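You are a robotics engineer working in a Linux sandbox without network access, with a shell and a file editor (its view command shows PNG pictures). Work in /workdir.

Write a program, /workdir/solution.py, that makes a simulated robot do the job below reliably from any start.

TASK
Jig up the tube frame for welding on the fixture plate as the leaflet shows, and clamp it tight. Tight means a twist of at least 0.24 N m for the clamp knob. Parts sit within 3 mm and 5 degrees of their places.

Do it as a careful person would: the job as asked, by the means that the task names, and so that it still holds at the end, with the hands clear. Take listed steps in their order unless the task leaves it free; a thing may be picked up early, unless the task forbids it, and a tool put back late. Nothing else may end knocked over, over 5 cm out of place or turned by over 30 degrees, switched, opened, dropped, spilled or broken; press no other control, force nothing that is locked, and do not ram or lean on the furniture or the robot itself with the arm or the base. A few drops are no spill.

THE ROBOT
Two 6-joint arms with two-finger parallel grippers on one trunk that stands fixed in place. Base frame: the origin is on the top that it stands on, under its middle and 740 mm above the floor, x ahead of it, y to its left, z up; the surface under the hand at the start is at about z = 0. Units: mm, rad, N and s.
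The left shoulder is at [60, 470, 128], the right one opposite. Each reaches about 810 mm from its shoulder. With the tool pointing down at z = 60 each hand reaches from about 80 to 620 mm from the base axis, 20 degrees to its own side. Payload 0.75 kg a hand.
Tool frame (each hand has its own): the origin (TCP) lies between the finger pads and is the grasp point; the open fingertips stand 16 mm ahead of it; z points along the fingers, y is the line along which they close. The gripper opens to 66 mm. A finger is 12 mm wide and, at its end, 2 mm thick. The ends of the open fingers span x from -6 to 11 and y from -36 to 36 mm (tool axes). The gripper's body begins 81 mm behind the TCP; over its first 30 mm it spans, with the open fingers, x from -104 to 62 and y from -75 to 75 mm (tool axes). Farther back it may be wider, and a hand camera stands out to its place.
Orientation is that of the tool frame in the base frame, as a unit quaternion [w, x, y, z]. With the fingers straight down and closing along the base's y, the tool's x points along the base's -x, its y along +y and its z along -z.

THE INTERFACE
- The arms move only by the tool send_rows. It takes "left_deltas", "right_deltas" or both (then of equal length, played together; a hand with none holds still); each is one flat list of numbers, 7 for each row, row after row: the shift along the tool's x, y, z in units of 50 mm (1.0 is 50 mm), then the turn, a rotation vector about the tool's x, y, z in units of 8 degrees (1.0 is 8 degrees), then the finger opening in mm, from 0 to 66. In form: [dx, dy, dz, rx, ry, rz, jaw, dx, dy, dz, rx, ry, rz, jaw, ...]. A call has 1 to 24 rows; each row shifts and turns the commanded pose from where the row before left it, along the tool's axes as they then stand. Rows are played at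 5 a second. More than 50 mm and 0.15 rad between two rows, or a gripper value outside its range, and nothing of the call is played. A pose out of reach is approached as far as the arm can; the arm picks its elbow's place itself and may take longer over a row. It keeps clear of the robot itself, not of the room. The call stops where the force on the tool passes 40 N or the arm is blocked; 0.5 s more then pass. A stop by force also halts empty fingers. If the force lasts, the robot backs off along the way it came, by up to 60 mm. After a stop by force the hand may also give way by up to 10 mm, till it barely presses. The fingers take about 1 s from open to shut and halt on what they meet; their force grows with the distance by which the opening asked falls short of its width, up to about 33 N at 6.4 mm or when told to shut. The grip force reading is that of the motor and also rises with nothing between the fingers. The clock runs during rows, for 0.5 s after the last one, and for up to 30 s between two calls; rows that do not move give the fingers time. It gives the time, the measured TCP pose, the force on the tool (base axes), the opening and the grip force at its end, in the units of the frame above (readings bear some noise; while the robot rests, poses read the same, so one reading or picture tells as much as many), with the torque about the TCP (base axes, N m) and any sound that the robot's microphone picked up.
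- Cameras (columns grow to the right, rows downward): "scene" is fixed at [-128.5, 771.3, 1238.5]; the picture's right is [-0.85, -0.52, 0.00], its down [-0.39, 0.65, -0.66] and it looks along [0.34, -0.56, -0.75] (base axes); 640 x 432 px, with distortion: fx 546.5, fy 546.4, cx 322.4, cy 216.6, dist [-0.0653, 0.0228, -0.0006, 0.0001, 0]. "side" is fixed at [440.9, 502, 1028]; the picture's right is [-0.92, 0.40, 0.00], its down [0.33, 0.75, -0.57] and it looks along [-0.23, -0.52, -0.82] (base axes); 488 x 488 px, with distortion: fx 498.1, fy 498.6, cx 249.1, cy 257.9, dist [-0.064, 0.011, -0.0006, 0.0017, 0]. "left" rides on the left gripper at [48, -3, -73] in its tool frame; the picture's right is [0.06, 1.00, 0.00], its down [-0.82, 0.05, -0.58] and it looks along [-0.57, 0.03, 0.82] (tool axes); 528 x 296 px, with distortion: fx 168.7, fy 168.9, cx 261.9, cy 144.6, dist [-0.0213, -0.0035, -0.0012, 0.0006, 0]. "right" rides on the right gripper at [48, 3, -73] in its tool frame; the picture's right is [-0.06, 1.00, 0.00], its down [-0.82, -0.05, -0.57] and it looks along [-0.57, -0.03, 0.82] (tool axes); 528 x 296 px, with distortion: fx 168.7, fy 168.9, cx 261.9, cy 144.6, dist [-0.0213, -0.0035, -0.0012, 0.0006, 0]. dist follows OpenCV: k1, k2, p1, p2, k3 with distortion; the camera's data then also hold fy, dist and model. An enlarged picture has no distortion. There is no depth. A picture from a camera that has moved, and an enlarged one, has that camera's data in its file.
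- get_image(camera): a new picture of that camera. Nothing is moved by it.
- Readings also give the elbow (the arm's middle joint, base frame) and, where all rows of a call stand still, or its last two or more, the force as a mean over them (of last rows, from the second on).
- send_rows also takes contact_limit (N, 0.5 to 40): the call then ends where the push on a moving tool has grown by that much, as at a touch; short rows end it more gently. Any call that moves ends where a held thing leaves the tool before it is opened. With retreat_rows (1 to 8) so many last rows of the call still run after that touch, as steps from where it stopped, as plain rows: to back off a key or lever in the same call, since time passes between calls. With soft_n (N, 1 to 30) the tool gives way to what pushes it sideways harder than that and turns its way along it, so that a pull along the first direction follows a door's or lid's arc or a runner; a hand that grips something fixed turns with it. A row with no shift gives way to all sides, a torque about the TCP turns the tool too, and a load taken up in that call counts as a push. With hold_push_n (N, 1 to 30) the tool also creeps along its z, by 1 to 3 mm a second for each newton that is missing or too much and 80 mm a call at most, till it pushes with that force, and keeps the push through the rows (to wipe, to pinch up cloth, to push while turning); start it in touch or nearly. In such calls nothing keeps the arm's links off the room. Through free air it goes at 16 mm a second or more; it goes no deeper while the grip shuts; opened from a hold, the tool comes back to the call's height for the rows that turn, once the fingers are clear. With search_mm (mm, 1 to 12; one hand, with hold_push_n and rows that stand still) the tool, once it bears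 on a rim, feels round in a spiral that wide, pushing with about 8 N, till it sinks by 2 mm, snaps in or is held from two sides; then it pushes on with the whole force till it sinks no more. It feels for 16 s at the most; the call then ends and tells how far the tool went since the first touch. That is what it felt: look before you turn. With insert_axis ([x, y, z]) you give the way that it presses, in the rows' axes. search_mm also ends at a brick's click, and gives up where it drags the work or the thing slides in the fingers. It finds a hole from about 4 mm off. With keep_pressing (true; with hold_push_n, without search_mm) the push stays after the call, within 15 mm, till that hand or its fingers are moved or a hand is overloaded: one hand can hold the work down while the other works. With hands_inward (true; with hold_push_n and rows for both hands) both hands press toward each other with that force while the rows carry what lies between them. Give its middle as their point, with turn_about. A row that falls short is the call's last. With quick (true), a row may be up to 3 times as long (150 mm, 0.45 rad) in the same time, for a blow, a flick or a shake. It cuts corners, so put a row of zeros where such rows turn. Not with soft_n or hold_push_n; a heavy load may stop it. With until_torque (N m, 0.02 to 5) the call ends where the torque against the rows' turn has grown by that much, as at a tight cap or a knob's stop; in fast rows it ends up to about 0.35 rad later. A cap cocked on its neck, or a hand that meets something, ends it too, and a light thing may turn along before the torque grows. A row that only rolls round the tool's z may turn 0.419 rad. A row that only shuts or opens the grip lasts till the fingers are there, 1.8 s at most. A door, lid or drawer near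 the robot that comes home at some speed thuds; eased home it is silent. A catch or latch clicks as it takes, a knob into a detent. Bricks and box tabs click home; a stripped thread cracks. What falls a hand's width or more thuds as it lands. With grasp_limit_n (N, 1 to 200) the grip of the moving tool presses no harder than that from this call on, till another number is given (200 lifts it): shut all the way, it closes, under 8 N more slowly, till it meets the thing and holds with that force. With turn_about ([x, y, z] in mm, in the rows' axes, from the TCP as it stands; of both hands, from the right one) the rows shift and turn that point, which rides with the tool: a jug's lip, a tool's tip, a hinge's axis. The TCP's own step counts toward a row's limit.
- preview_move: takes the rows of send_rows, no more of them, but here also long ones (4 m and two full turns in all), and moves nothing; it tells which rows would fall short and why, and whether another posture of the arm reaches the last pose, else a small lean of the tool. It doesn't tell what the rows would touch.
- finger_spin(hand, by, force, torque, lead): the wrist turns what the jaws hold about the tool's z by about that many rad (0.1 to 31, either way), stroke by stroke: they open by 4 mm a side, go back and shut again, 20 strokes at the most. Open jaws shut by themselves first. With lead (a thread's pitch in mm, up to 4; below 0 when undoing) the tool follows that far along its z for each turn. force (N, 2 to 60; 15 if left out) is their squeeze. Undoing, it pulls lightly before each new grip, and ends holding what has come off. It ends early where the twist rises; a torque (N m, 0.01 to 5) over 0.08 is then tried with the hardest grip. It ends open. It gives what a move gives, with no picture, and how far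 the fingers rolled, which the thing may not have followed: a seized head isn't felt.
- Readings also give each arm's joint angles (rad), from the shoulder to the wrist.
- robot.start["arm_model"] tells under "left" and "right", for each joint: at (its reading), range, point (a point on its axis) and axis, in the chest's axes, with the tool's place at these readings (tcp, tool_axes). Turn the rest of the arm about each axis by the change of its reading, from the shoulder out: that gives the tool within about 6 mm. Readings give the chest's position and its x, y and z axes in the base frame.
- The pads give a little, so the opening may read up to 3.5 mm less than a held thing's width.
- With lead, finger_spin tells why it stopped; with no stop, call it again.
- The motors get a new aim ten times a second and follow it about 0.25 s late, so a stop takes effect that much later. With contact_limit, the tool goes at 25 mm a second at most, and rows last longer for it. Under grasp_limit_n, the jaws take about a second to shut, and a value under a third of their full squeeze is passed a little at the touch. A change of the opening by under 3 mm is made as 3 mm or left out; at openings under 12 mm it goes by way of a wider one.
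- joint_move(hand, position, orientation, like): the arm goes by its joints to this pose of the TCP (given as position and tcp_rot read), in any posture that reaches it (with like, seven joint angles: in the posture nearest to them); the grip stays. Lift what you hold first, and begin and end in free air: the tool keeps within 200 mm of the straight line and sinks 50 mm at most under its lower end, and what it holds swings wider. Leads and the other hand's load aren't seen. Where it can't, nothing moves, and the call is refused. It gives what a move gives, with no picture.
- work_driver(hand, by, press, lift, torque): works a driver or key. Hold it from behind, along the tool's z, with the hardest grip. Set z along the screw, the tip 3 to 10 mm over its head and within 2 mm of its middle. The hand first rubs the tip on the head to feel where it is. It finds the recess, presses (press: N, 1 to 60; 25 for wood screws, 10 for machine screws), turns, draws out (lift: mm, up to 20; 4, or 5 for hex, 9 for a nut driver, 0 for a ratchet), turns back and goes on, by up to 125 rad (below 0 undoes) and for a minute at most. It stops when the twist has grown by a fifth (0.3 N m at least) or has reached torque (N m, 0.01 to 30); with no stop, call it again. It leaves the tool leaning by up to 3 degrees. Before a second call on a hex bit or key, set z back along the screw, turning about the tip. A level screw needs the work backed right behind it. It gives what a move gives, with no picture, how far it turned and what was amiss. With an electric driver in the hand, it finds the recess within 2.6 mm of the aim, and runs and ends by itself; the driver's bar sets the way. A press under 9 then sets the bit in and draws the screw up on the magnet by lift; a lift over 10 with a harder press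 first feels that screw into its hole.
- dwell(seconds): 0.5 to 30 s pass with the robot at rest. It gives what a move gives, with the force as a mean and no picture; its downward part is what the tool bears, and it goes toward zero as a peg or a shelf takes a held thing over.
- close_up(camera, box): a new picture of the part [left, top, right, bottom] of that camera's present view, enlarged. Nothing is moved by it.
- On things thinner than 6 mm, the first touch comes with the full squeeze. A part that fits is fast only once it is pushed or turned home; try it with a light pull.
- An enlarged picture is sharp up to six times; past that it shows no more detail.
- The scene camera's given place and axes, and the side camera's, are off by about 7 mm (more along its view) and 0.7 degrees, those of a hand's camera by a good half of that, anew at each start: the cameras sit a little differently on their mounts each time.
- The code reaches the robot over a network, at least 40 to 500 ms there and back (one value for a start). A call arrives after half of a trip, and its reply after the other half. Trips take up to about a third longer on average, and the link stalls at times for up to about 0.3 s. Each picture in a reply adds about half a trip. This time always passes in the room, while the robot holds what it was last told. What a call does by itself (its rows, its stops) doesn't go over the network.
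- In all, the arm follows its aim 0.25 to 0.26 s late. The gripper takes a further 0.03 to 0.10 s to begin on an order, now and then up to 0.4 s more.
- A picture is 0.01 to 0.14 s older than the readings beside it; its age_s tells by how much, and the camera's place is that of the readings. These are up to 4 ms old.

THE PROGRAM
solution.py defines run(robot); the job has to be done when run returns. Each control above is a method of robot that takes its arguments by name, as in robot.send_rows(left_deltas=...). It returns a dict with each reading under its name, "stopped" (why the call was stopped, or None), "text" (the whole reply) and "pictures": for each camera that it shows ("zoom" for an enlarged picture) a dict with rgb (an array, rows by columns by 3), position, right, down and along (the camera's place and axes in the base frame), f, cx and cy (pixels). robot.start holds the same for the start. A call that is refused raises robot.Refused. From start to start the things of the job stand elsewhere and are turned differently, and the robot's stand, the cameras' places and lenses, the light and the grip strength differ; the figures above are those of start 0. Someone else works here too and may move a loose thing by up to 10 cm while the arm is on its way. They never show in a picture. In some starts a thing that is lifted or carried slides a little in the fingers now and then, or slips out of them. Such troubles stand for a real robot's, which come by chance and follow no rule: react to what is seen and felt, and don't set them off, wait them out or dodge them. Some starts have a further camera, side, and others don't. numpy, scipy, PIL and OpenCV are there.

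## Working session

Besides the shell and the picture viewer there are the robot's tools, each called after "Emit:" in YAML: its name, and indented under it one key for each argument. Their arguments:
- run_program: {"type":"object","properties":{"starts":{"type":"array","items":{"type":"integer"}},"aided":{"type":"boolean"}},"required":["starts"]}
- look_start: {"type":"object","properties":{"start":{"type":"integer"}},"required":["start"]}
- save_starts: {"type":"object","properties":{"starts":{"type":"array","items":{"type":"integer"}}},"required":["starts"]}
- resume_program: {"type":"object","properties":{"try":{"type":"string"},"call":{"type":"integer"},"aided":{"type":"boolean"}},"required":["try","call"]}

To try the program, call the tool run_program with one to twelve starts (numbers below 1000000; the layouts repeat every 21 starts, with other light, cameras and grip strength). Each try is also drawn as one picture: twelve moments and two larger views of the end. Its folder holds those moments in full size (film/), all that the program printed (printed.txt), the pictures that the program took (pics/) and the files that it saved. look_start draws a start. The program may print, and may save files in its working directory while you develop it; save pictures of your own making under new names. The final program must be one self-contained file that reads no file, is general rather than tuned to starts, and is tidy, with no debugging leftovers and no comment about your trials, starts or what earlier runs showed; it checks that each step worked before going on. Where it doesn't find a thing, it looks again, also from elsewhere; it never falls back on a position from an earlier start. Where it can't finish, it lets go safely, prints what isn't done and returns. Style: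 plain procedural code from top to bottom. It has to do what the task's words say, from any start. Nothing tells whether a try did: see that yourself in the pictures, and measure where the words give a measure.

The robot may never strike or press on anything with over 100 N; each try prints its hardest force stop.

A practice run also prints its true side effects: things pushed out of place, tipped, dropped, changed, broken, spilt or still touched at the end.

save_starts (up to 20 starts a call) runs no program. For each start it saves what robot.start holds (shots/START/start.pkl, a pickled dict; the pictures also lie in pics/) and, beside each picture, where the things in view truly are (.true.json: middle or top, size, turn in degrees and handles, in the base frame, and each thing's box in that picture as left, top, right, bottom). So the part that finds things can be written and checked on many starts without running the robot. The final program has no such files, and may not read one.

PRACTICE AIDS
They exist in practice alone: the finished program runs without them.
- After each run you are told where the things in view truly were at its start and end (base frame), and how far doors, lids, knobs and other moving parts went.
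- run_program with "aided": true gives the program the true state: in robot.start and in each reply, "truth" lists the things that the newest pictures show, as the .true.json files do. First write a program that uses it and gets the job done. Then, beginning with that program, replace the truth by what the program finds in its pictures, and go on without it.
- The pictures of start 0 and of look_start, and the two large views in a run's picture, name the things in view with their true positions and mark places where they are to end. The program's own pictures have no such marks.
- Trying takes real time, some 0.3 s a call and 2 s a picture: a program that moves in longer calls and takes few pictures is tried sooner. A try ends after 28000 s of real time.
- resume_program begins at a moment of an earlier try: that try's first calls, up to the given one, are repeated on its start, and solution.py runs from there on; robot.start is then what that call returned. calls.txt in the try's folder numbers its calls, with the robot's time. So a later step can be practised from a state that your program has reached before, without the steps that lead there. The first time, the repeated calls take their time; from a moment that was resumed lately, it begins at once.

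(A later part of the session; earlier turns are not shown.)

View /workdir/v/a.png

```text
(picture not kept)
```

```bash
cd /workdir && for s in 1013 1014 1051 1077 1052; do echo == $s; grep -v "anchor\|twist\|preview\|trim\|STATE" runs/064_start$s/notes.txt | grep -B4 -A2 "FAIL" | grep -B4 -A2 "not sit\|has been moved\|measured\|in the way\|not where" | cut -c1-150; done
```

```text
== 1013
80 urged stop -2.2 6.8
81 bring stop [0.8 -2.8 1.8 0.8 -2.8 1.8] 9.7
81 seated stop [0.8 -2.4 -0.7 -0.7 -0.0 -0.4]
85 measure stop sh0.30 n26 #42 [0.9 -7.5 -0.7 -0.1 -0.1 -2.0] [-49.1 17.5 19.3]
85 FAIL stop the stop does not sit call 136
90 pin stop sh0.77 n268 #47 [256.0 -189.0 47.4] [-37.0 -3.8 43.2] -99.3
91 examine stop sh0.94 n90 #49
--
210 seated long tube [1.2 -0.0 0.3 0.0 -0.0 0.5]
214 measure long tube sh1.00 n180 #96 [-1.4 0.1 -0.0 -0.1 -0.2 0.7] [75.1 1.4 25.0]
215 examine long tube sh0.91 n257 #98
220 grasp long tube [-0.2 0.1 0.2 -0.1 -0.1 -0.1] 24.8 pitch 0 yaw 6
220 FAIL long tube the long tube has been moved call 342
230 pin long tube sh0.69 n374 #107 [286.7 45.1 9.8] [1.1 0.0 57.0] 5.9
231 examine long tube sh0.94 n264 #109
235 grasp long tube [0.8 0.2 -3.7 -0.1 -0.1 -0.0] 24.8 pitch 0 yaw 6
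235 FAIL long tube the long tube has been moved call 375
245 pin long tube sh0.69 n371 #118 [287.0 45.9 11.1] [-0.3 -0.0 57.0] 6.0
246 examine long tube sh0.91 n255 #120
== 1014
96 bring stop [-1.7 0.4 0.8 -1.7 0.4 0.8] 2.7
97 bring stop [-3.7 -1.6 -0.4 -3.7 -1.6 -0.4] 13.9
104 pin stop sh0.67 n253 #56 [267.2 -92.1 44.3] [-57.0 -0.1 1.2] -92.3
105 examine stop sh0.02 n2 #58
105 FAIL stop the stop is not where it was call 181
110 pin stop sh0.68 n255 #63 [288.3 -179.9 43.7] [-57.0 -0.0 -0.6] 116.1
111 examine stop sh0.77 n102 #65
--
308 bring short tube [0.7 2.8 1.6 0.7 3.4 2.4] -0.2
309 bring short tube [2.1 4.3 2.7 2.0 4.6 4.2] 13.2
309 seated short tube [1.8 3.1 0.9 0.7 -0.7 0.1]
313 measure short tube sh0.97 n61 #128 [-0.0 3.2 0.1 -0.5 -0.3 0.3] [-0.0 -96.8 25.1]
313 FAIL short tube the short tube does not sit call 475
318 pin short tube sh0.56 n192 #133 [323.4 -290.0 43.3] [0.4 -0.0 57.0] 1.1
320 examine short tube sh0.71 n161 #135
== 1051
78 grip stop sh0.82 n58 #45 [0.5 0.9 -0.2 0.0 0.0 0.0]
81 bring stop [0.4 -0.2 0.3 0.4 -0.2 0.3] 4.9
81 slid? stop 0.39 0.26 0.58
81 grip stop sh0.39 n29 #47 [-1.3 0.1 -0.1 0.0 -0.0 0.0]
81 FAIL stop the stop cannot be measured in the fingers call 141
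84 bring stop [-0.5 2.2 9.6 -0.5 2.2 9.6] 20.2
85 bring stop [-2.3 3.1 15.6 -2.3 3.1 15.6] 25.5
== 1077
193 bring long tube [0.1 0.5 3.2 0.1 0.6 1.7] 2.7
193 seated long tube [0.3 0.4 -0.1 0.3 0.4 0.0]
197 measure long tube sh0.96 n172 #92 [-2.1 0.8 0.1 -0.0 -0.3 -0.1] [75.8 2.1 25.1]
198 examine long tube sh0.95 n175 #94
202 FAIL long tube something is in the way of the fingers call 320
209 pin long tube sh0.70 n378 #99 [244.1 27.7 12.2] [-0.2 0.0 57.0] -0.5
210 examine long tube sh0.82 n219 #101
== 1052
183 bring long tube [-0.4 -1.6 2.0 -0.4 0.6 1.3] 6.4
183 seated long tube [-0.4 -0.5 -0.9 0.1 0.2 0.6]
187 measure long tube sh0.99 n178 #86 [1.9 -0.6 -0.1 0.0 0.6 0.5] [74.4 -1.9 24.9]
188 examine long tube sh0.91 n256 #88
192 FAIL long tube something is in the way of the fingers call 306
197 pin long tube sh0.67 n360 #93 [210.2 34.5 13.1] [-0.1 0.0 57.0] -13.6
198 examine long tube sh0.85 n221 #95
```

```bash
cd /workdir && ls && wc -l src/*.py && cat src/g_job.py
```

```text
an1.py
an10.py
an11.py
an12.py
an13.py
an14.py
an15.py
an16.py
an2.py
an20.py
an21.py
an21b.py
an22.py
an23.py
an24.py
an25.py
an26.py
an27.py
an28.py
an29.py
an3.py
an30.py
an31.py
an32.py
an33.py
an34.py
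an35.py
an36.py
an37.py
an38.py
an39.py
an4.py
an40.py
an41.py
an42.py
an43.py
an44.py
an45.py
an46.py
an47.py
an48.py
an49.py
an5.py
an50.py
an51.py
an52.py
an53.py
an54.py
an55.py
an56.py
an57.py
an58.py
an59.py
an6.py
an60.py
an61.py
an62.py
an63.py
an64.py
an65.py
an66.py
an67.py
an68.py
an69.py
an7.py
an70.py
an71.py
an72.py
an73.py
an74.py
an75.py
an76.py
an77.py
an78.py
an79.py
an8.py
an80.py
an81.py
an82.py
an9.py
build.sh
cache007.py
cnt.py
core.py
core_old.py
dev_common.py
e1.py
e10.py
e11.py
e12.py
e13.py
e14.py
e15.py
e16.py
e17.py
e18.py
e19.py
e2.py
e20.py
e21.py
e22.py
e23.py
e24.py
e25.py
e26.py
e27.py
e28.py
e29.py
e3.py
e30.py
e31.py
e32.py
e33.py
e34.py
e35.py
e36.py
e37.py
e38.py
e39.py
e4.py
e40.py
e41.py
e42.py
e43.py
e44.py
e5.py
e6.py
e7.py
e8.py
e9.py
ed.py
ends.py
exp10.py
exp11.py
exp12.py
exp13.py
exp14.py
exp15.py
exp16.py
exp2.py
exp3.py
exp4.py
exp5.py
exp6.py
exp7.py
exp8.py
exp9.py
exp_head.py
final.py
final_057.py
final_058.py
head.txt
lib0.py
mkset.py
off.py
pics
pl.py
rep.sh
resume.txt
runs
shots
show.py
solution.py
src
src_020
src_025
src_037
src_040
src_049
src_053
src_057
src_058
src_059
start0
stitch.py
t.py
t0.py
t2.py
t3.py
t4.py
t5.py
t6.py
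t7.py
t8.py
t9.py
tile.py
v
vis0.py
  302 src/a_base.py
  235 src/b_vision.py
   62 src/c_parts.py
  126 src/d_calib.py
  172 src/e_spot.py
  648 src/f_hand.py
  167 src/f_lost.py
  253 src/g_job.py
 1965 total


# ---------------------------------------------------------------- the job

PUSH = 2.5
MISHAPS = 12


def straight_down(*heights):
    return [(0, 0, z, 0, 0) for z in heights + (-PUSH,)]


# The ways into the seats. Each row gives the place of the part's leading end along, across and above its seat (mm),
# then the part's tilt and turn about that end (degrees). A tube passes one obstacle at a time and leans on it to
# gain room for the next; a knob first goes through the hole of its strap.
PINNED, LAID_ON, SCREWED = straight_down(16.5, 9, 2), straight_down(2.5), straight_down(37, 31.5, 22, 12, 3)
BETWEEN_FENCES = [(-4, -2, 19, 8, 0), (-4, -2, 10, 8, 0), (-4, -0.3, 10, 8, -1.2), (-4, -0.3, 2, 8, -1.2),
                  (3, 0.5, 2, 8, 0.8), (2.5, 0.5, 1, 0, 0.8), (0, 0, -PUSH, 0, 0)]
AT_FENCE = [(-3, 2.5, 28, 6, 0), (-3, 2.5, 16, 6, 0), (2, 2.5, 16, 6, 0), (1.5, 2.5, 14, 0, 0), (0, 2.5, 6, 0, 0),
            (0, -2.5, 2, 0, 0), (0, -2, -PUSH, 0, 0)]
BETWEEN_STOPS = [(-3, 2.2, 28, 6, 2), (-3, 2.2, 16, 6, 2), (2, 2.2, 16, 6, 2), (1.5, 2.2, 14, 0, 2), (0, 0, 6, 0, 0),
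                 (0, 0, -PUSH, 0, 0)]

# The leaflet's steps: each part with the place of its top on the plate, its turn and its way in.
STEPS = [SimpleNamespace(kind=kind, place=shift(x, y, z) @ turn(z=yaw), way=way) for kind, x, y, z, yaw, way in [
    ("stop", 100, 75, 20, 0, PINNED), ("stop", -100, 75, 20, 0, PINNED), ("stop", -50, 25, 20, 0, PINNED),
    ("stop", 50, -25, 20, 0, PINNED), ("stop", 100, -75, 20, 0, PINNED), ("stop", -100, -75, 20, 0, PINNED),
    ("fence", 0, 125, 13, 0, PINNED), ("fence", 0, -125, 13, 0, PINNED),
    ("long tube", 75, 0, 25, -90, BETWEEN_FENCES), ("long tube", -75, 0, 25, 90, BETWEEN_FENCES),
    ("short tube", 0, -100, 25, 0, AT_FENCE), ("short tube", 0, 0, 25, 0, BETWEEN_STOPS),
    ("short tube", 0, 100, 25, 180, AT_FENCE),
    ("strap", 0, 75, 35, 0, LAID_ON), ("strap", 0, -75, 35, 0, LAID_ON),
    ("knob", 0, 75, 68, 0, SCREWED), ("knob", 0, -75, 68, 0, SCREWED)]]


def rest_places(job, part, steep=False):
    """Poses in which a part can be laid down, the roomiest first: a stop between the holes of the plate, anything
    else on the bench between the arms. A round part that is let go steep, head down, tips onto its side."""
    kind, others, places = part.kind, without(job.loose + job.placed, part), []
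    if kind == "stop":
        spots = carry(job.plate.pose, list(itertools.product(range(-75, 76, 50), range(-100, 101, 50), [0])))
    else:
        spots, others = list(itertools.product(range(190, 421, 20), range(-20, 141, 10), [0])), others + job.fixed
    rests = [shift(z=HEIGHTS[kind]) @ turn(z=yaw) for yaw in {"stop": [0], "knob": []}.get(kind, [0, 25, -25])]
    if kind in ROUND:
        tilt, height = (115, LYING[kind][1] + 2) if steep else LYING[kind]
        rests = rests * (not steep) + [posed(kind, (0, 0, height), yaw, tilt) for yaw in (0, 180, 90, -90)]
    for (x, y, z), rest in itertools.product(spots, rests):
        room = room_among(others, carry(shift(x, y) @ rest, part_points(kind)) * [1, 1, 0] + [0, 0, z + 8])
        if room > 4:
            cost = 0.02 * np.hypot(x - 260, 3 * y) + 2 * abs(rest[1, 0]) - min(room, 50 if kind in ROUND else 18)
            places.append((cost, shift(x, y, z) @ rest))
    unlike = []
    for _, place in sorted(places, key=lambda pair: pair[0]):
        if all(np.abs((place - other)[:3] * [99, 99, 99, 1]).max() > 35 for other in unlike):
            unlike.append(place)
    return unlike[:20]


def lay_down(job, arm, place):
    part = arm.held
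    travel(job, arm, shift(z=25) @ place @ inverse(arm.grip))
    bring(arm, shift(z=5) @ place, pace=10)
    bring(arm, shift(z=-3) @ place, pace=4, learn=False)
    part.pose = shift(*miss(held_pose(arm), place)[:2]) @ place
    let_go(job, arm)
    job.loose.append(part)
    job.astray = None


def lay_out(job, part, goal):
    """Move a part to a place on the bench from which the right arm can take it to its goal. Gives whether there was a way."""
    go_home(job)
    later = SimpleNamespace(**{**vars(job), "loose": without(job.loose, part)})
    arms = sorted((job.right, job.left), key=lambda arm: abs(arm.points[0][1] - part.pose[1, 3]))
    for steep in (False, True) if part.pose[2, 2] < -0.5 else (False,):
        for place, arm in itertools.product(rest_places(job, part, steep), arms):
            if plan_grasp(job, arm, part, place) and (steep or plan_grasp(later, job.right, thing(part.kind, place), goal)):
                lay_down(job, arm, pick_up(job, arm, part, place))
                return True
    return False


def put_aside(job, arm):
    """Lay down what a hand holds: on a free place of the bench, or else on what lies under it."""
    spin = np.degrees(np.arctan2(arm.grip[1, 0], arm.grip[1, 1]))
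    for rest, end in itertools.product(rest_places(job, arm.held), (spin, spin + 180)):
        tool = rest @ turn(z=end) @ inverse(arm.grip)
        if comfortable(arm, tool) and room_for_fingers(job, span(arm.held.kind, inverse(arm.grip)), tool)[0] > 0:
            return lay_down(job, arm, rest @ turn(z=end))
    try:
        play(arm, steps_to(arm.aim, shift(z=-outline(arm.held.kind, held_pose(arm))[:, 2].min()) @ arm.aim, 5), contact_limit=8)
    except Trouble:
        anchor(arm)
    if arm.held:
        arm.held.pose = held_pose(arm)
        let_go(job, arm)


def free_hands(job):
    """After a mishap, get both hands empty and clear of everything."""
    for arm in sorted((job.right, job.left), key=lambda arm: bool(arm.held)):
        if not arm.held and arm.jaw < arm.gap - 5:
            play(arm, [arm.aim], jaw=min(OPEN, arm.gap + 10))
            move(arm, within_reach(arm, where(arm) @ shift(z=-30)), pace=10, learn=False)
        if where(arm)[2, 3] < 140:
            lift_off(arm)
        anchor(arm)
        if arm.held:
            put_aside(job, arm)


def locate(job, kind, goal):
    """The part to use next: one that has gone astray or lies on its side comes before any other."""
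    job.astray = job.astray or next((part for part in job.loose if part.kind == kind and not upright(part.pose)), None)
    near = (job.astray.pose if job.astray else goal)[:3, 3]
    return not job.astray and find(job, kind, near) or hunt(job, kind, near)


def ready_to_take(job, part, goal):
    """Whether the right arm can take a part straight to its goal. A tube is gripped true only when it lies on the bench."""
    take_turn(job, job.right)
    return (part.kind not in TUBES or upright(part.pose) and part.pose[2, 3] < 31) and plan_grasp(job, job.right, part, goal)


def fetch(job, part, goal):
    """Get a part into the right hand so that it can be seated; one that is hemmed in waits until its like are gone.
    Gives the part and its goal, turned to suit the grip."""
    kind = part.kind
    if toppled(part):
        set_upright(job, part)
        return part, goal
    for _ in range(4):
        if ready_to_take(job, part, goal):
            return part, pick_up(job, job.right, part, goal)
        if lay_out(job, part, goal):
            part = part if upright(part.pose) else locate(job, kind, goal)
        else:
            spare = [other for other in without(job.loose, part) if other.kind == kind and upright(other.pose)]
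            if not spare:
                break
            part, job.astray = spare[0], None
    job.astray, job.doubtful = part, [part]
    raise Trouble("there is no way to take the " + kind)


def put_in_place(job, step):
    """Fetch a part, seat it and see that it sits."""
    arm, kind, goal = job.right, step.kind, job.plate.pose @ step.place
    anchor(arm)
    part = locate(job, kind, goal)
    if in_place(kind, part.pose, goal):
        job.loose = without(job.loose, part)
    else:
        part, end = fetch(job, part, goal)
        seat(job, arm, step, end)
        part.pose, grasp = end, inverse(arm.grip)
        DEBUG("seated", kind, d6(inverse(end) @ held_pose(arm)))
        let_go(job, arm)
        if not sits(job, arm, part, end, grasp):
            raise Trouble("the %s does not sit" % kind)
    part.step, part.tight, job.astray = step, False, None
    job.placed.append(part)


def lying_over(job, part):
    """The straps and knobs that keep the fingers from a placed part, the uppermost first."""
    return [other for other in reversed(job.placed) if other.pose[2, 3] > part.pose[2, 3] + 5
            and room_among([other], outline(part.kind, part.pose)) < 55]


def inspect(job):
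    """See that the tubes and straps that are not yet clamped are still in their places. One that has shifted is uncovered."""
    take_turn(job, job.right)
    for part in [part for part in reversed(job.placed) if part.kind in TUBES + ("strap",)]:
        above, goal = lying_over(job, part), job.plate.pose @ part.step.place
        if any(other.tight for other in above) or above and part.kind == "long tube":
            continue
        grasp = grasp_of(part.kind, 0, 0, 180 * (abs(heading(goal)) > 135))
        if not sits(job, job.right, part, goal, grasp) and not (above and in_place(part.kind, part.pose, goal)):
            for other in above:
                job.placed, job.loose = without(job.placed, other), job.loose + [other]
                lay_out(job, other, job.plate.pose @ other.step.place)
            job.placed, job.astray = without(job.placed, part), part
            raise Trouble("a %s has shifted" % part.kind)
    job.shaken = False


def set_up(job):
    """Calibrate both arms on the plate and take stock of the bench."""
    move(job.left, HOME["left"])
    job.plate = job.plate or find_plate(job.right)
    job.fixed = [job.plate]
    for arm in (job.right, job.left):
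        take_turn(job, arm)
        calibrate(arm, job.plate)
        if arm is job.right:
            arm.wall = find_wall(arm)
        for name, point, yaw in STRIPS[:6]:
            view = name == arm.name and survey(job, arm, point, yaw)
            if view:
                note(job, view, np.array(point), 330)
    job.fixed += rack_under(job.loose)
    job.ready = True


def steps_left(job):
    return [step for step in STEPS if all(part.step is not step for part in job.placed)]


def slack_knobs(job):
    return [part for part in job.placed if part.kind == "knob" and not part.tight]


def work(job):
    """Do all that is left of the job."""
    free_hands(job)
    if not job.ready:
        set_up(job)
    while steps_left(job) or slack_knobs(job):
        if job.shaken and not job.astray:
            inspect(job)
        if slack_knobs(job):
            tighten(job, job.right, slack_knobs(job)[0])
        else:
            put_in_place(job, steps_left(job)[0])


def finish(job):
    """Work on after each mishap; in the end take the hands away and say what is left undone."""
    for _ in range(MISHAPS):
        try:
            work(job)
            break
        except Exception as trouble:
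            print("Mishap: %s." % trouble)
            ON_TROUBLE(job, trouble)
            job.shaken = job.shaken or bool(job.astray)
            job.failed, job.trying = [] if job.trying is None else job.failed + [job.trying], None
    for _ in range(3):
        try:
            free_hands(job)
            go_home(job)
            break
        except Exception as trouble:
            print("Mishap while leaving: %s." % trouble)
    undone = ["place a " + step.kind for step in steps_left(job)] + ["tighten a knob" for _ in slack_knobs(job)]
    print("Not done: %s." % ", ".join(undone) if undone else "The frame is jigged up and clamped.")


def new_job(robot):
    return SimpleNamespace(left=make_arm(robot, "left"), right=make_arm(robot, "right"), plate=None, fixed=[], loose=[],
                           placed=[], astray=None, doubtful=[], trying=None, failed=[], shaken=False, ready=False)
```

```bash
cd /workdir && cat src/f_hand.py
```

```text
# ---------------------------------------------------------------- keeping clear

PAD = np.array([3.5, 0.0, 8.0])
# The face of the leaflet's board, which leans back behind the plate.
LEAFLET = shift(222, 0, -PLATE_TOP) @ turn(y=32)


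def hand_points(gap):
    """Points on the outside of the gripper, in the tool's frame."""
    levels = [(-2 - 20 * share, 11 + 14 * share, 2 + 22 * share, 16 - 61 * share) for share in np.linspace(0, 1, 9)]
    finger = np.array([(x, gap / 2 + y, z) for back, front, thick, z in levels + [(-25, 29, 26, -62)]
                       for x in np.linspace(back, front, 4) for y in (0, thick)])
    body = np.array([(37, 30, -81), (-37, 30, -81), (20, 75, -81), (-20, 75, -81), (28, 52, -81), (-28, 52, -81),
                     (62, 12, -81), (55, 12, -62), (-70, 22, -95), (-104, 22, -95), (-104, 22, -150)])
    half = np.r_[finger, body]
    return np.r_[half, half * [1, -1, 1]]


def part_points(kind):
    """Points on the outside of a part, in its own frame."""
    length, width, _ = SIZES[kind]
    return np.array(list(itertools.product(np.linspace(-length, length, int(length / 6) + 1), (-width, 0, width),
                                           (0, -HEIGHTS[kind]))))


def room_among(things, points):
    """How far these points of the base frame stay from some things."""
    least = np.inf
    for other in things:
        local = carry(inverse(other.pose), points)
        least = min(least, *[(solid[:, :3] @ local.T + solid[:, 3:]).max(0).min() for solid in other.solids])
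    return least


def clearance(job, points, skip=None):
    """How far these points stay from the bench, the wall and all known things."""
    return min(points[:, 2].min() + 5, from_wall(job.right, points).min() - 6,
               room_among(without(job.loose + job.placed + job.fixed, skip), points))


def from_leaflet(job, tool):
    """How far the open hand stays in front of the leaflet."""
    return -carry(inverse(job.plate.pose @ LEAFLET) @ tool, hand_points(OPEN))[:, 0].max()


def span(kind, grasp):
    """How wide a part is between the fingers."""
    if kind == "knob" and carry(grasp, PAD)[2] < -SHOULDERS[kind]:
        return SHAFT
    if abs(grasp[2, 1]) > 0.7:
        return (HEIGHTS if kind == "stop" else SHOULDERS)[kind]
    return 2 * SIZES[kind][1]


def room_for_fingers(job, width, tool, skip=None):
    """The room that the hand has round a part of this width, and the opening that gives it."""
    return max((min(clearance(job, np.concatenate([carry(shift(z=lift) @ tool, hand_points(width + spare))
                                                   for lift in (0, 8)]), skip), spare / 2 - 1.5, 4), width + spare)
               for spare in (20, 14, 10, 7))


def held_pose(arm):
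    return where(arm) @ arm.grip


def travel(job, arm, goal, jaw=None):
    """Go to a pose by a way that is high enough for the hand and what it holds."""
    start = where(arm)
    points = hand_points(max(arm.gap, jaw or 0))
    if arm.held:
        points = np.r_[points, carry(arm.grip, part_points(arm.held.kind))]
    for height in np.arange(min(start[2, 3], goal[2, 3]), max(200, start[2, 3] + 1), 10):
        first, last = [shift(z=max(0, height - end[2, 3])) @ end for end in (start, goal)]
        swept = np.concatenate([carry(step, points) for step in steps_to(first, last, 15)])
        if clearance(job, swept[from_wall(job.right, swept) > 50]) > 32:
            break
    corners = [first] * int(first[2, 3] > start[2, 3] + 3)
    corners += [step for step in steps_to(first, last, 25)[:-1] if angles_for(arm, step) is None]
    corners += [last] * int(last[2, 3] > goal[2, 3] + 3)
    move(arm, *[within_reach(arm, corner) for corner in corners], goal, jaw=jaw, rest=2)


def go_home(job, *arms):
    for arm in arms or (job.right, job.left):
        if np.linalg.norm(miss(HOME[arm.name], where(arm))[:3]) > 30:
            travel(job, arm, HOME[arm.name])


def take_turn(job, arm):
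    """Send the other arm home, so that this one has the bench to itself."""
    go_home(job, job.left if arm is job.right else job.right)


# ---------------------------------------------------------------- looking for parts

def survey(job, arm, point, yaw):
    """A view of the strip of the bench through a point, or None where the arm cannot take it."""
    for pitch, height in itertools.product((10, 0, -10, -20), (270, 210)):
        goal = vantage(job, arm, (*point, 0), yaw, pitch, height)
        if goal is not None:
            take_turn(job, arm)
            travel(job, arm, goal, OPEN)
            return look(arm)
    return None


def find_wall(arm):
    for x in (430, 370, 490):
        move(arm, hand_pose((x, -450, 210), 0, 10), rest=2)
        wall = spot_wall(look(arm))
        if wall is not None:
            return wall
    raise Trouble("the wall on the right was not found")


def strips_from(point):
    return sorted(STRIPS, key=lambda strip: np.hypot(*(strip[1] - point[:2])))


def find(job, kind, near):
    """The laid out part of this kind that is nearest to a point, or None. Where some are missing, the bench is searched."""
    wanted = sum(step.kind == kind for step in STEPS) - sum(part.kind == kind for part in job.placed)
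    for name, point, yaw in [(None, None, None)] + strips_from(near):
        view = name and survey(job, getattr(job, name), point, yaw)
        if view:
            note(job, view, np.array(point), 330)
        parts = [part for part in job.loose if part.kind == kind]
        if len(parts) >= wanted:
            break
    return min(parts, key=lambda part: np.linalg.norm(part.pose[:2, 3] - near[:2]) - 1000 * min(part.score, 0.8), default=None)


def outline(kind, place):
    return carry(place, part_points(kind))


def level_moves(along, across, yaws=(0,), step=1.0):
    return [shift(x, y) @ turn(z=yaw) for x in np.arange(-along, along + 0.1, step)
            for y in np.arange(-across, across + 0.1, step) for yaw in yaws]


def socket(kind, place):
    """What hides the pin or the shaft of a part that stands in a hole."""
    return thing("socket", place @ shift(z=-SHOULDERS[kind] - 1.5))


def close_views(arm, kind, place, wide):
    points = outline(kind, place)
    distances = np.linalg.norm(points - wide.pose[:3, 3], axis=1)
    if kind in ROUND:
        return [look_at(arm, points, 12)]
    return [look_at(arm, points[distances < distances.min() + 45], 12), wide]


def examine(job, arm, part):
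    """Look at a part from where the hand is and measure its pose. Gives whether it was there; one whose edges do not
    fit lies otherwise than thought, and counts as gone astray."""
    kind, start, wide = part.kind, part.pose, look(arm)
    if part is job.astray:
        others = standing_over(job, part)
        moves = [inverse(start) @ level @ start for level in level_moves(4, 4, step=0.5)]
        spread = np.array([2, 2, 2, 0.5, 0.5, 0.5])
    else:
        found = spot(wide, kind, start[:3, 3], 25, job.placed + [job.plate], start[2, 3])
        if not found:
            job.loose = without(job.loose, part)
            note(job, wide, start[:3, 3], 160)
            return False
        others, start = without(job.loose, part) + job.placed + [job.plate, socket(kind, start)], found[0].pose
        moves = level_moves(*{"stop": (6, 6, [0], 0.4), "knob": (9, 9, range(0, 60, 6), 0.6)}.get(kind, (24, 6, range(-2, 3))))
        spread = np.array([3, 3, 0.3, 0.01, 0.01, 0.01 if kind == "stop" else 3])
    views = close_views(arm, kind, start, wide)
    fit = fit_pose(views, kind, search_shift(views, kind, start, moves, others), spread, others)
    DEBUG("examine", kind, fit, views)
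    if fit.share < (0.24 if kind == "knob" else 0.35 if part is job.astray else 0.53):
        job.astray = part
        return False
    part.pose, part.score = fit.pose, 1.0
    return True


def standing_over(job, part):
    """The things that may hide some of a part, whatever it lies on."""
    top = (part.pose @ middle_of(part.kind))[2, 3] + SHOULDERS[part.kind] / 2
    return [other for other in without(job.loose + job.placed, part) if other.pose[2, 3] > top + 5]


# ---------------------------------------------------------------- picking up

SHOULDERS = {"stop": 20, "fence": 13, "long tube": 25, "short tube": 25, "strap": 10, "knob": 27}
HEIGHTS = {"stop": 34, "fence": 27, "long tube": 25, "short tube": 25, "strap": 10, "knob": 68}

# How far under a part's top the middle of the pads goes, and the grips to try: place along the part and pitch.
DEPTHS = {"stop": 9.5, "fence": 3, "long tube": 7, "short tube": 7.5, "strap": 0.5, "knob": 7}
GRIPS = {"stop": [(0, 0), (0, 12), (0, 20)], "knob": [(0, pitch) for pitch in (-35, -42, -48, -25, -15, -7, 18, 26, 35, 44)],
         "fence": [(10, 0), (0, 0), (16, 0), (-10, 0), (-16, 0), (10, 20), (0, -20)],
         "long tube": [(0, 0), (10, 0), (-10, 0), (0, 20), (0, -20), (22, 0), (-22, 0), (22, 15), (-22, -15),
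                       (34, 0), (-34, 0), (34, 20), (-34, -20), (46, 20), (-46, -20)],
         "short tube": [(18, 0), (8, 10), (0, 0), (-15, 0), (0, -20), (28, 0), (18, 20), (-28, 0), (-18, -20)],
         "strap": [(0, 0), (15, 0), (-15, 0), (0, 20), (0, -20), (35, 0), (-35, 0), (30, 20), (-30, -20)]}
# Further grips for a part that has gone astray, and how much higher a tube may be taken where there is little room.
LEANS = [(0, pitch) for pitch in (-30, 30, -48, 42, 90, -90, 135, -135, 65, -65, 112, -112)]
SHALLOW = 6
# A bar swings down in the fingers when its half length times the grip's distance from its middle is more than this.
SWINGS = 5500
# How thick a knob's shaft is, how far under the head it is taken, and with which pitches.
SHAFT, DOWN_THE_SHAFT, ON_THE_SHAFT = 9.7, 40, (90, -90, 110, -110, 75, -75, 130, -130, 148, -148, 163, -163)


def grasp_of(kind, offset, pitch, yaw=0, rise=0):
    """The tool's pose in the part's frame."""
    cos, sin = np.cos(np.radians(pitch)), np.sin(np.radians(pitch))
    lower = np.sign(cos) * (PAD[2] * (abs(cos) - 1) + 7 * abs(sin))
    return turn(z=yaw) @ hand_pose((-offset, 0, lower + rise - DEPTHS[kind]), 0, pitch) @ shift(*-PAD)


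def toppled(part):
    """The quarter turns about its length, in degrees, by which a bar has rolled off its foot."""
    return 0 if part.kind in ROUND else round(np.arctan2(-part.pose[2, 1], part.pose[2, 2]) / (np.pi / 2)) % 4 * 90


def face_of(kind, rolled):
    """The frame that takes the place of a bar's top when it has rolled by so many degrees."""
    if not rolled:
        return np.eye(4)
    return middle_of(kind) @ turn(x=rolled) @ shift(z=SIZES[kind][1] - 3 if rolled % 180 else SHOULDERS[kind] / 2)


def comfortable(arm, goal, spare=SPARE, headroom=40):
    return -goal[2, 2] > 0.5 and abs(facing(goal)) < 150 and all(
        angles_for(arm, shift(z=lift) @ goal, spare) is not None for lift in (0, headroom))


def grasps_for(job, part):
    """The ways to take a part, the best first, each with the tool's turn about the part's z."""
    kind, grips = part.kind, GRIPS[part.kind]
    if kind not in ROUND:
        turns = sorted((0, 180), key=lambda yaw: abs(wrap(heading(part.pose) + yaw - 30)))
    elif abs(part.pose[2, 2]) > 0.98:
        turns = [yaw - heading(part.pose) for yaw in (90, 120, 60, -90, -60, -120, -105, -135, 30, 45, 0, -30, 145, -145, 21, 14)]
    else:
        turns = np.degrees(np.arctan2(part.pose[2, 1], part.pose[2, 0])) + np.array([0, 180])
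    if toppled(part):
        grips = [(-20, 0), (20, 0), (-20, 20), (20, -20), (-26, 0), (26, 0), (-26, 20), (26, -20), (-26, -18), (26, 18)]
    elif part is job.astray or not upright(part.pose):
        grips = grips + LEANS + [(share * SIZES[kind][0], 0) for share in (0.65, -0.65, 0.85, -0.85) if kind not in ROUND]
    grips = [(*grip, rise) for rise in ((0, SHALLOW) if kind in TUBES else (0,)) for grip in grips]
    if kind == "knob" and not upright(part.pose):
        grips += [(0, pitch, -DOWN_THE_SHAFT) for pitch in ON_THE_SHAFT]
    asides = (0, 18, -18, 36, -36, 54, -54, 72, -72, 90) if kind in ROUND and abs(part.pose[2, 2]) <= 0.98 else (0,)
    for aside, (offset, pitch, rise), yaw in itertools.product(asides, grips, turns):
        yield face_of(kind, toppled(part)) @ grasp_of(kind, offset, pitch, yaw + aside, rise), yaw + aside
    if kind == "stop" and abs(part.pose[2, 2]) < 0.5:
        for rise, aside, yaw, side in itertools.product((2, 7), asides, turns, (90, -90)):
            by_its_ends = shift(z=-HEIGHTS[kind] / 2) @ turn(z=yaw + aside) @ turn(y=90) @ hand_pose((0, 0, rise), side)
            yield by_its_ends @ shift(*-PAD), yaw + aside


def plan_grasp(job, arm, part, goal, like=None):
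    """Choose how to hold a part so that it can be both taken and set down at the goal; where a pose of the tool is
    given, with the tool turned much like that. Gives the grasp, the opening and the goal, turned to suit; or None.
    To get a part that has gone astray back onto the bench, the fingers may wedge it a little off its neighbours."""
    spare, headroom = SPARE if like is None else SPARE / 3, 68 if part.kind == "knob" else 40
    margin = 0.5 if like is not None else 2 if part is job.astray else 5
    best, best_room = None, -3 if part is job.astray and (goal[2, 3] < PLATE_TOP + 5 or not upright(goal)) else 0.2
    for grasp, yaw in grasps_for(job, part):
        tool = part.pose @ grasp
        if like is not None and np.trace((inverse(like) @ tool)[:3, :3]) < 1 + 2 * np.cos(np.radians(25)):
            continue
        tried = any(np.abs((tool - failed)[:3] * [60, 60, 60, 1]).max() < 9 for failed in job.failed)
        if tried or not comfortable(arm, tool, spare):
            continue
        width = span(part.kind, grasp)
        room, opening = room_for_fingers(job, width, tool, part)
        if abs(carry(grasp, PAD)[0]) * SIZES[part.kind][0] > SWINGS:
            room = min(room, -2)
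        if part is job.astray and from_leaflet(job, tool) < 0:
            room = min(room, 0.6)
        ends = [goal @ turn(z=end - yaw) for end in range(0, 360, 30 if part.kind in ROUND and upright(goal) else 180)]
        for end in sorted(ends, key=lambda end: abs(facing(end @ grasp) - 0.9 * facing(tool))):
            if room > best_room + 0.3:
                least = min(room, 3 + room_for_fingers(job, width, end @ grasp, part)[0])
                if least > max(best_room + 0.3, min(room, 3) - 0.01) and comfortable(arm, end @ grasp, headroom=headroom):
                    if not (clear_of_body(arm, tool, margin) and clear_of_body(arm, end @ grasp, margin)):
                        break
                    best, best_room = (grasp, opening, end), least
        if best_room >= 4:
            break
    return best


def viewpoint(job, arm, kind, place, grasp):
    """A pose above a grasp from which the camera sees the whole part."""
    tool = place @ grasp
    level = shift(*place[:3, 3]) @ turn(z=facing(tool))
    for higher in range(0, 41, 10):
        goal = shift(z=50 + 0.25 * SIZES[kind][0] + higher) @ tool
        camera = carry(inverse(level) @ goal, arm.mount[:3, 3])
< truncated lines 301-358 >
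....trying = tool = part.pose @ plan[0]
        travel(job, arm, viewpoint(job, arm, part.kind, part.pose, plan[0]), max(plan[1], 44))
        if not examine(job, arm, part):
            raise Trouble("the %s is not where it was" % part.kind)
        plan = plan_grasp(job, arm, part, goal, like=tool)
        if plan:
            break
        plan = plan_grasp(job, arm, part, goal)
    else:
        raise Trouble("the %s could not be measured" % part.kind)
    grasp, opening, end = plan
    job.astray, job.trying = part, part.pose @ grasp
    move(arm, shift(z=DEPTHS[part.kind] + 24) @ part.pose @ grasp, jaw=opening, rest=0)
    reach_down(arm, part.pose @ grasp, DEPTHS[part.kind] + 16)
    view = shut_on(arm, part, grasp)
    others, on_the_bench = without(job.loose, part), upright(part.pose) and part.pose[2, 3] < PLATE_TOP + 3
    if part.kind not in ROUND and on_the_bench and len(job.failed) < 2 and has_moved(view, part.kind, held_pose(arm), others):
        raise Trouble("the %s has been moved" % part.kind)
    job.loose, arm.held = others, part
    fit_grip(arm, view, lifted=False)
    move(arm, shift(z=LIFTS[part.kind]) @ where(arm), pace=6, rest=0)
    job.trying, job.failed = None, []
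    if part.kind in ROUND:
        return end @ turn(z=heading(grasp @ arm.grip))
    arm.grip = arm.grip @ inverse(end) @ goal
    return goal


LIFTS = {"stop": 20, "fence": 20, "long tube": 12, "short tube": 12, "strap": 12, "knob": 50}


def fit_grip(arm, view, lifted=True):
    """Measure how the held part lies in the fingers, also where it has slid since it was lifted."""
    kind, start = arm.held.kind, held_pose(arm)
    others = [socket(kind, start)] * int(not lifted and upright(start))
    if kind == "knob":
        start = search_shift([view], kind, start, [turn(z=spin) for spin in range(-30, 30, 2)], others)
    pads = inverse(start) @ where(arm) @ shift(*PAD)
    spread = np.array([0.4 if kind == "long tube" else 1.2, 1, 0.5, 0.2, 0.3, 0.3])
    reaches = (2.5, 1.5, 1, 0.7, 0.6)
    fit = fit_pose([view], kind, start, spread, others, reaches, about=pads)
    if lifted:
        asides = level_moves(0, 3, np.arange(-2, 2.1, 0.5), 0.5)
        slides = [shift(x, 0, z) @ turn(y=pitch) for x in np.arange(-6, 6.1, 1.5) for z in np.arange(-4.5, 12.1, 1.5)
                  for pitch in np.arange(-18, 18.1, 2 if kind == "stop" else 1)]
        aside, slid = [fit_pose([view], kind, search_shift([view], kind, start, pads @ np.array(moves) @ inverse(pads), ()),
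                                spread * freer, (), reaches[1:], start, pads)
                       for moves, freer in ((asides, 1), (slides, np.array([4, 1, 8, 1, 20, 1])))]
        DEBUG("slid?", kind, "%.2f %.2f %.2f" % (fit.share, aside.share, slid.share))
        fit = aside if aside.share > fit.share + 0.03 else fit
        fit = slid if slid.share > np.clip(0.7, fit.share + 0.12, fit.share + 0.3) else fit
    DEBUG("grip", kind, fit, [view], d6(inverse(pads) @ inverse(start) @ fit.pose @ pads))
    if lifted and fit.share < 0.4:
        raise Trouble("the %s cannot be measured in the fingers" % kind)
    arm.grip = inverse(where(arm)) @ fit.pose


# ---------------------------------------------------------------- passing from hand to hand

def meeting_places(job, grasps):
    """Poses in the air between the arms in which each can hold a part with its grasp, and draw back from it."""
    left, right = [-grasps[name][:3, 2] for name in ("left", "right")]
    up, across = [way / np.linalg.norm(way) for way in (left + right, left - right)]
    level = pose(np.array([np.cross(across, up), across, up]), 0)
    places = [shift(300, 0, 170) @ turn(z=yaw) @ turn(y=lean) @ level for yaw in (0, 20, -20, 40, -40) for lean in (0, 15, -15)]
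    return (place for place in places if all(comfortable(getattr(job, name), place @ grasp @ shift(z=back))
                                             for name, grasp in grasps.items() for back in (0, -70)))


def hand_over(job, giver, taker, grasps):
    """Pass the held part to the other hand, which takes it with the first of these grasps that it can."""
    part = giver.held
    place, grasp = next(((place, grasp) for grasp in grasps
                         for place in meeting_places(job, {giver.name: inverse(giver.grip), taker.name: grasp})), (None, None))
    if place is None:
        raise Trouble("the hands cannot meet")
    travel(job, giver, place @ inverse(giver.grip))
    part.pose = held_pose(giver)
    move(taker, part.pose @ grasp @ shift(z=-70), jaw=span(part.kind, grasp) + 24, rest=2)
    move(taker, part.pose @ grasp @ shift(z=-25), pace=12, rest=2)
    move(taker, part.pose @ grasp, pace=8, rest=2, learn=False)
    shut_on(taker, part, grasp)
    giver.held, taker.held = None, part
    play(giver, [giver.aim], jaw=giver.gap + 24)
    move(giver, where(giver) @ shift(z=-70), pace=12, rest=0)
    move(giver, HOME[giver.name])
    fit_grip(taker, look_at(taker, outline(part.kind, held_pose(taker)), 10))


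def set_upright(job, part):
    """Take a toppled bar and pass it to the left hand and back, each time by a face that is nearer to its top."""
    go_home(job)
    face, lean = (face_of(part.kind, 90), 20) if toppled(part) == 180 else (np.eye(4), 40)
    pick_up(job, job.right, part, shift(z=30) @ part.pose)
    job.right.grip = job.right.grip @ turn(z=180 * (carry(inverse(job.right.grip), PAD)[0] > 0))
    hand_over(job, job.right, job.left, [face @ grasp_of(part.kind, *grip) for grip in ((-28, lean, 0), (28, -lean, 180))])
    hand_over(job, job.left, job.right, [grasp_of(part.kind, *grip) for grip in ((-20, 26, 180), (20, -26, 0))])
    job.right.grip = job.right.grip @ turn(z=180 * (job.right.grip[0, 0] > 0))


# ---------------------------------------------------------------- setting down

def trim_to_plate(job, arm, part):
    """Correct what is left of the arm's error by the holes that the camera sees from here."""
    view = look(arm, (80, 0, 448, 206))
    others = job.placed + job.loose + [part]
    fit = fit_pose([view], "plate", job.plate.pose, np.array([1, 1, 0.7, 0.15, 0.15, 0.2]), others, (2, 1.5, 1, 0.7, 0.5))
    DEBUG("trim", "plate", fit, [view], d6(inverse(job.plate.pose) @ fit.pose))
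    if fit.count > 25 and fit.share > 0.6:
        arm.trim = job.plate.pose @ inverse(fit.pose) @ arm.trim


def off_seat(arm, goal):
    """How far the ends of the held part's underside are from their places, in the goal's frame."""
    kind = arm.held.kind
    ends = np.array([(side * SIZES[kind][0] * (kind not in ROUND), 0, -HEIGHTS[kind]) for side in (-1, 1)])
    return carry(inverse(goal) @ held_pose(arm), ends) - ends


def bring(arm, goal, **options):
    """Bring the held part to a pose. Gives how far it stays above that."""
    move(arm, goal @ inverse(arm.grip), rest=2, **options)
    DEBUG("bring", arm.held.kind, off_seat(arm, goal).ravel(), arm.push)
    return miss(where(arm), goal @ inverse(arm.grip))[2]


def wiggle(arm, goal):
    """Stir the held part under a light push. Gives how far it then stays above a pose."""
    middle = arm.aim
    pivot = shift(*held_pose(arm)[:3, 3])
    twist = 0 if arm.held.kind in ROUND else 0.6
    play(arm, [shift(radius * np.cos(k * np.pi / 3), radius * np.sin(k * np.pi / 3))
               @ pivot @ turn(z=twist * np.sin(k * np.pi / 2)) @ inverse(pivot) @ middle
               for radius in (2, 3.5) for k in range(6)] + [middle] * 2)
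    DEBUG("wiggle", arm.held.kind, off_seat(arm, goal).ravel(), arm.push)
    return miss(where(arm), goal @ inverse(arm.grip))[2]


def way_in(job, step, goal):
    """The poses through which a part goes to its seat, from the last one in free air on."""
    end = shift(SIZES[step.kind][0], 0, -HEIGHTS[step.kind])
    poses = [goal @ shift(x, y, z) @ end @ turn(z=skew) @ turn(y=tilt) @ inverse(end) for x, y, z, tilt, skew in step.way]
    if step.kind == "knob":
        poses[:2] = [shift(*miss(strap_at(job, goal).pose, goal)[:2]) @ above for above in poses[:2]]
    return poses


def strap_at(job, place):
    return min((part for part in job.placed if part.kind == "strap"), key=lambda part: np.linalg.norm(miss(part.pose, place)[:2]))


def line_up(job, arm, step, goal):
    """Hold a part over its place and measure it there against the plate, and a knob's strap as well."""
    bring(arm, shift(z=10) @ way_in(job, step, goal)[0], pace=15)
    trim_to_plate(job, arm, thing(step.kind, held_pose(arm)))
    view = look_at(arm, outline(step.kind, held_pose(arm)), 10)
    fit_grip(arm, view)
    if step.kind == "knob":
        strap, knob = strap_at(job, goal), [thing("knob", held_pose(arm))]
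        starts = [strap.pose, search_shift([view], "strap", strap.pose, level_moves(10, 10, range(-4, 5), 0.7), knob)]
        fit = max((fit_pose([view], "strap", start, np.array([2, 2, 0.1, 0.01, 0.01, 1]), knob) for start in starts), key=merit)
        DEBUG("strap", "knob", fit, [view], d6(inverse(strap.pose) @ fit.pose))
        if fit.share < 0.45 or abs(wrap(heading(fit.pose) - heading(job.plate.pose), 180)) > 3.5:
            raise Trouble("the strap has shifted under the knob")
        strap.pose = fit.pose


def goes_in(arm, hover, *stages):
    """Lead the held part through the stages of its way in. Gives whether it got to the last."""
    kind = arm.held.kind
    for again in range(3):
        if again:
            bring(arm, shift(z=12) @ hover, pace=15, learn=False)
        bring(arm, hover, pace=5)
        if np.abs(off_seat(arm, hover)[:, :2] * [0.5 if kind in TUBES else 1, 1]).max() < 1.1:
            break
    for stage, room in zip(stages, [2.5] * (len(stages) - 1) + [PUSH + 2]):
        if bring(arm, stage, pace=4, learn=False) >= room:
            short = sink_to(arm, stage @ inverse(arm.grip), 8) if kind == "knob" else wiggle(arm, stage)
            DEBUG("urged", kind, float(short), arm.push)
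            if short >= room + 1.5 * (kind in TUBES):
                return False
    return True


def seat(job, arm, step, goal):
    """Carry the held part to its place on the plate and push it home."""
    travel(job, arm, within_reach(arm, shift(z=28) @ way_in(job, step, goal)[0] @ inverse(arm.grip)))
    for aside in ((0, 0), (0, 0), (0, 0), (0, 1), (0, -1), (1, 0), (-1, 0), (0, 0)):
        line_up(job, arm, step, goal)
        try:
            if goes_in(arm, *[shift(*aside) @ stage for stage in way_in(job, step, goal)]):
                return
        except Trouble:
            if not arm.held:
                raise
        lift_off(arm)
    raise Trouble("the %s does not go into its place" % step.kind)


def lift_off(arm):
    """Draw the hand up out of whatever has stopped it."""
    try:
        move(arm, within_reach(arm, shift(z=HEIGHTS[arm.held.kind] if arm.held else 35) @ where(arm)), pace=10, learn=False)
    finally:
        anchor(arm)


def let_go(job, arm):
    """Take the push off, open the fingers and draw them up."""
    kind, arm.held = arm.held.kind, None
    start, width = where(arm), span(kind, inverse(arm.grip))
    play(arm, steps_to(arm.aim, command_for(arm, arm.angles, 0), 40))
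    play(arm, [arm.aim], jaw=min(room_for_fingers(job, width, start)[1], width + 14))
    move(arm, shift(z=DEPTHS[kind] + 16) @ start, pace=8, rest=0)


def measure(job, arm, kind, place):
    """Fit a part that is expected at this place on the plate."""
    view = look_at(arm, outline(kind, place), 12)
    others = [other for other in job.placed if np.linalg.norm(miss(other.pose, place)[:3]) > 10] + [socket(kind, place)]
    if kind == "knob":
        moves = [shift(z=z) @ level for level in level_moves(2, 2, range(0, 60, 6)) for z in (-2, -1, 0)]
    else:
        moves = level_moves(15 if kind == "strap" else 6, 6, (-2, -1, 0, 1, 2))
    spread = np.array([2, 2, 0.2 if kind in TUBES else 2, 1, 1, 0.01 if kind == "stop" else 3])
    fit = fit_pose([view], kind, search_shift([view], kind, place, moves, others), spread, others)
    DEBUG("measure", kind, fit, [view], d6(inverse(place) @ fit.pose), carry(inverse(job.plate.pose), fit.pose[:3, 3]))
    return fit


def in_place(kind, place, goal):
    """Whether a measured pose is that of a part in its seat."""
    off = np.abs(carry(inverse(goal), place[:3, 3]))
    level = place[2, 2] > np.cos(np.radians(6)) and abs(place[2, 0]) * SIZES[kind][0] < 3.5
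    square = kind in ROUND or abs(wrap(heading(place) - heading(goal), 180)) < 3.5
    return level and square and (off < ([4.5, 2.3, 4.5] if kind in TUBES else 3)).all()


def sits(job, arm, part, goal, grasp):
    """Look from above a grasp whether a part lies in its place, and keep its measured pose."""
    arm.trim = np.eye(4)
    travel(job, arm, viewpoint(job, arm, part.kind, goal, grasp), max(arm.jaw, 44))
    trim_to_plate(job, arm, thing(part.kind, goal))
    fit = measure(job, arm, part.kind, goal)
    part.pose = shift(*fit.pose[:2, 3], goal[2, 3]) @ turn(z=heading(fit.pose))
    return fit.share > {"knob": 0.5, "short tube": 0.55}.get(part.kind, 0.65) and in_place(part.kind, fit.pose, goal)


# ---------------------------------------------------------------- tightening

KNOB_SEATED = 61.7
TIGHT = 0.42
STROKE = 2.75


def roll(arm, by, step, **options):
    """Turn the wrist alone, by so many rad in steps. Gives whether a rising twist ended it."""
    count = int(np.ceil(abs(by) / step))
    aims = [arm.aim @ turn(z=np.degrees(by * (k + 1) / count)) for k in range(count)]
    return bool(play(arm, aims + aims[-1:] * 3, **options)["stopped"])


def tighten(job, arm, knob):
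    """Screw a knob down stroke by stroke, until its collar is on the strap and it takes the full twist."""
    x, y = knob.pose[:2, 3] - arm.points[0][:2]
    tool = hand_pose(knob.pose[:3, 3] + [0, 0, 1.5], np.degrees(np.arctan2(y, x)))
    travel(job, arm, shift(z=30) @ tool, 50)
    reach_down(arm, tool, 18)
    try:
        for _ in range(14):
            roll(arm, -STROKE - arm.angles[5], 0.41)
            knob.pose = shift(*measure(job, arm, "knob", knob.pose).pose[:3, 3])
            play(arm, [shift(z=np.clip(1.5 - miss(where(arm), knob.pose)[2], -3, 3)) @ arm.aim] * 2)
            play(arm, [arm.aim], jaw=0)
            firm = knob.pose[2, 3] < PLATE_TOP + KNOB_SEATED + 2.5
            if roll(arm, 2 * STROKE - 1, 0.1 if firm else 0.4, until_torque=0.15):
                while arm.twist < TIGHT and arm.angles[5] < STROKE:
                    roll(arm, 0.06 if arm.twist > 0.15 else 0.15, 0.15)
                    DEBUG("twist", "knob", float(arm.angles[5]), "%.2f" % arm.twist, arm.gap)
            tight = arm.twist >= TIGHT
            play(arm, [arm.aim], jaw=50)
            if tight and firm:
                knob.tight = True
                return
        raise Trouble("the knob does not get tight")
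    finally:
        play(arm, [arm.aim], jaw=50)
        play(arm, [shift(z=lift) @ arm.aim for lift in (15, 30, 45)])
        roll(arm, -arm.angles[5] or 0.01, 0.41)
        anchor(arm)
```

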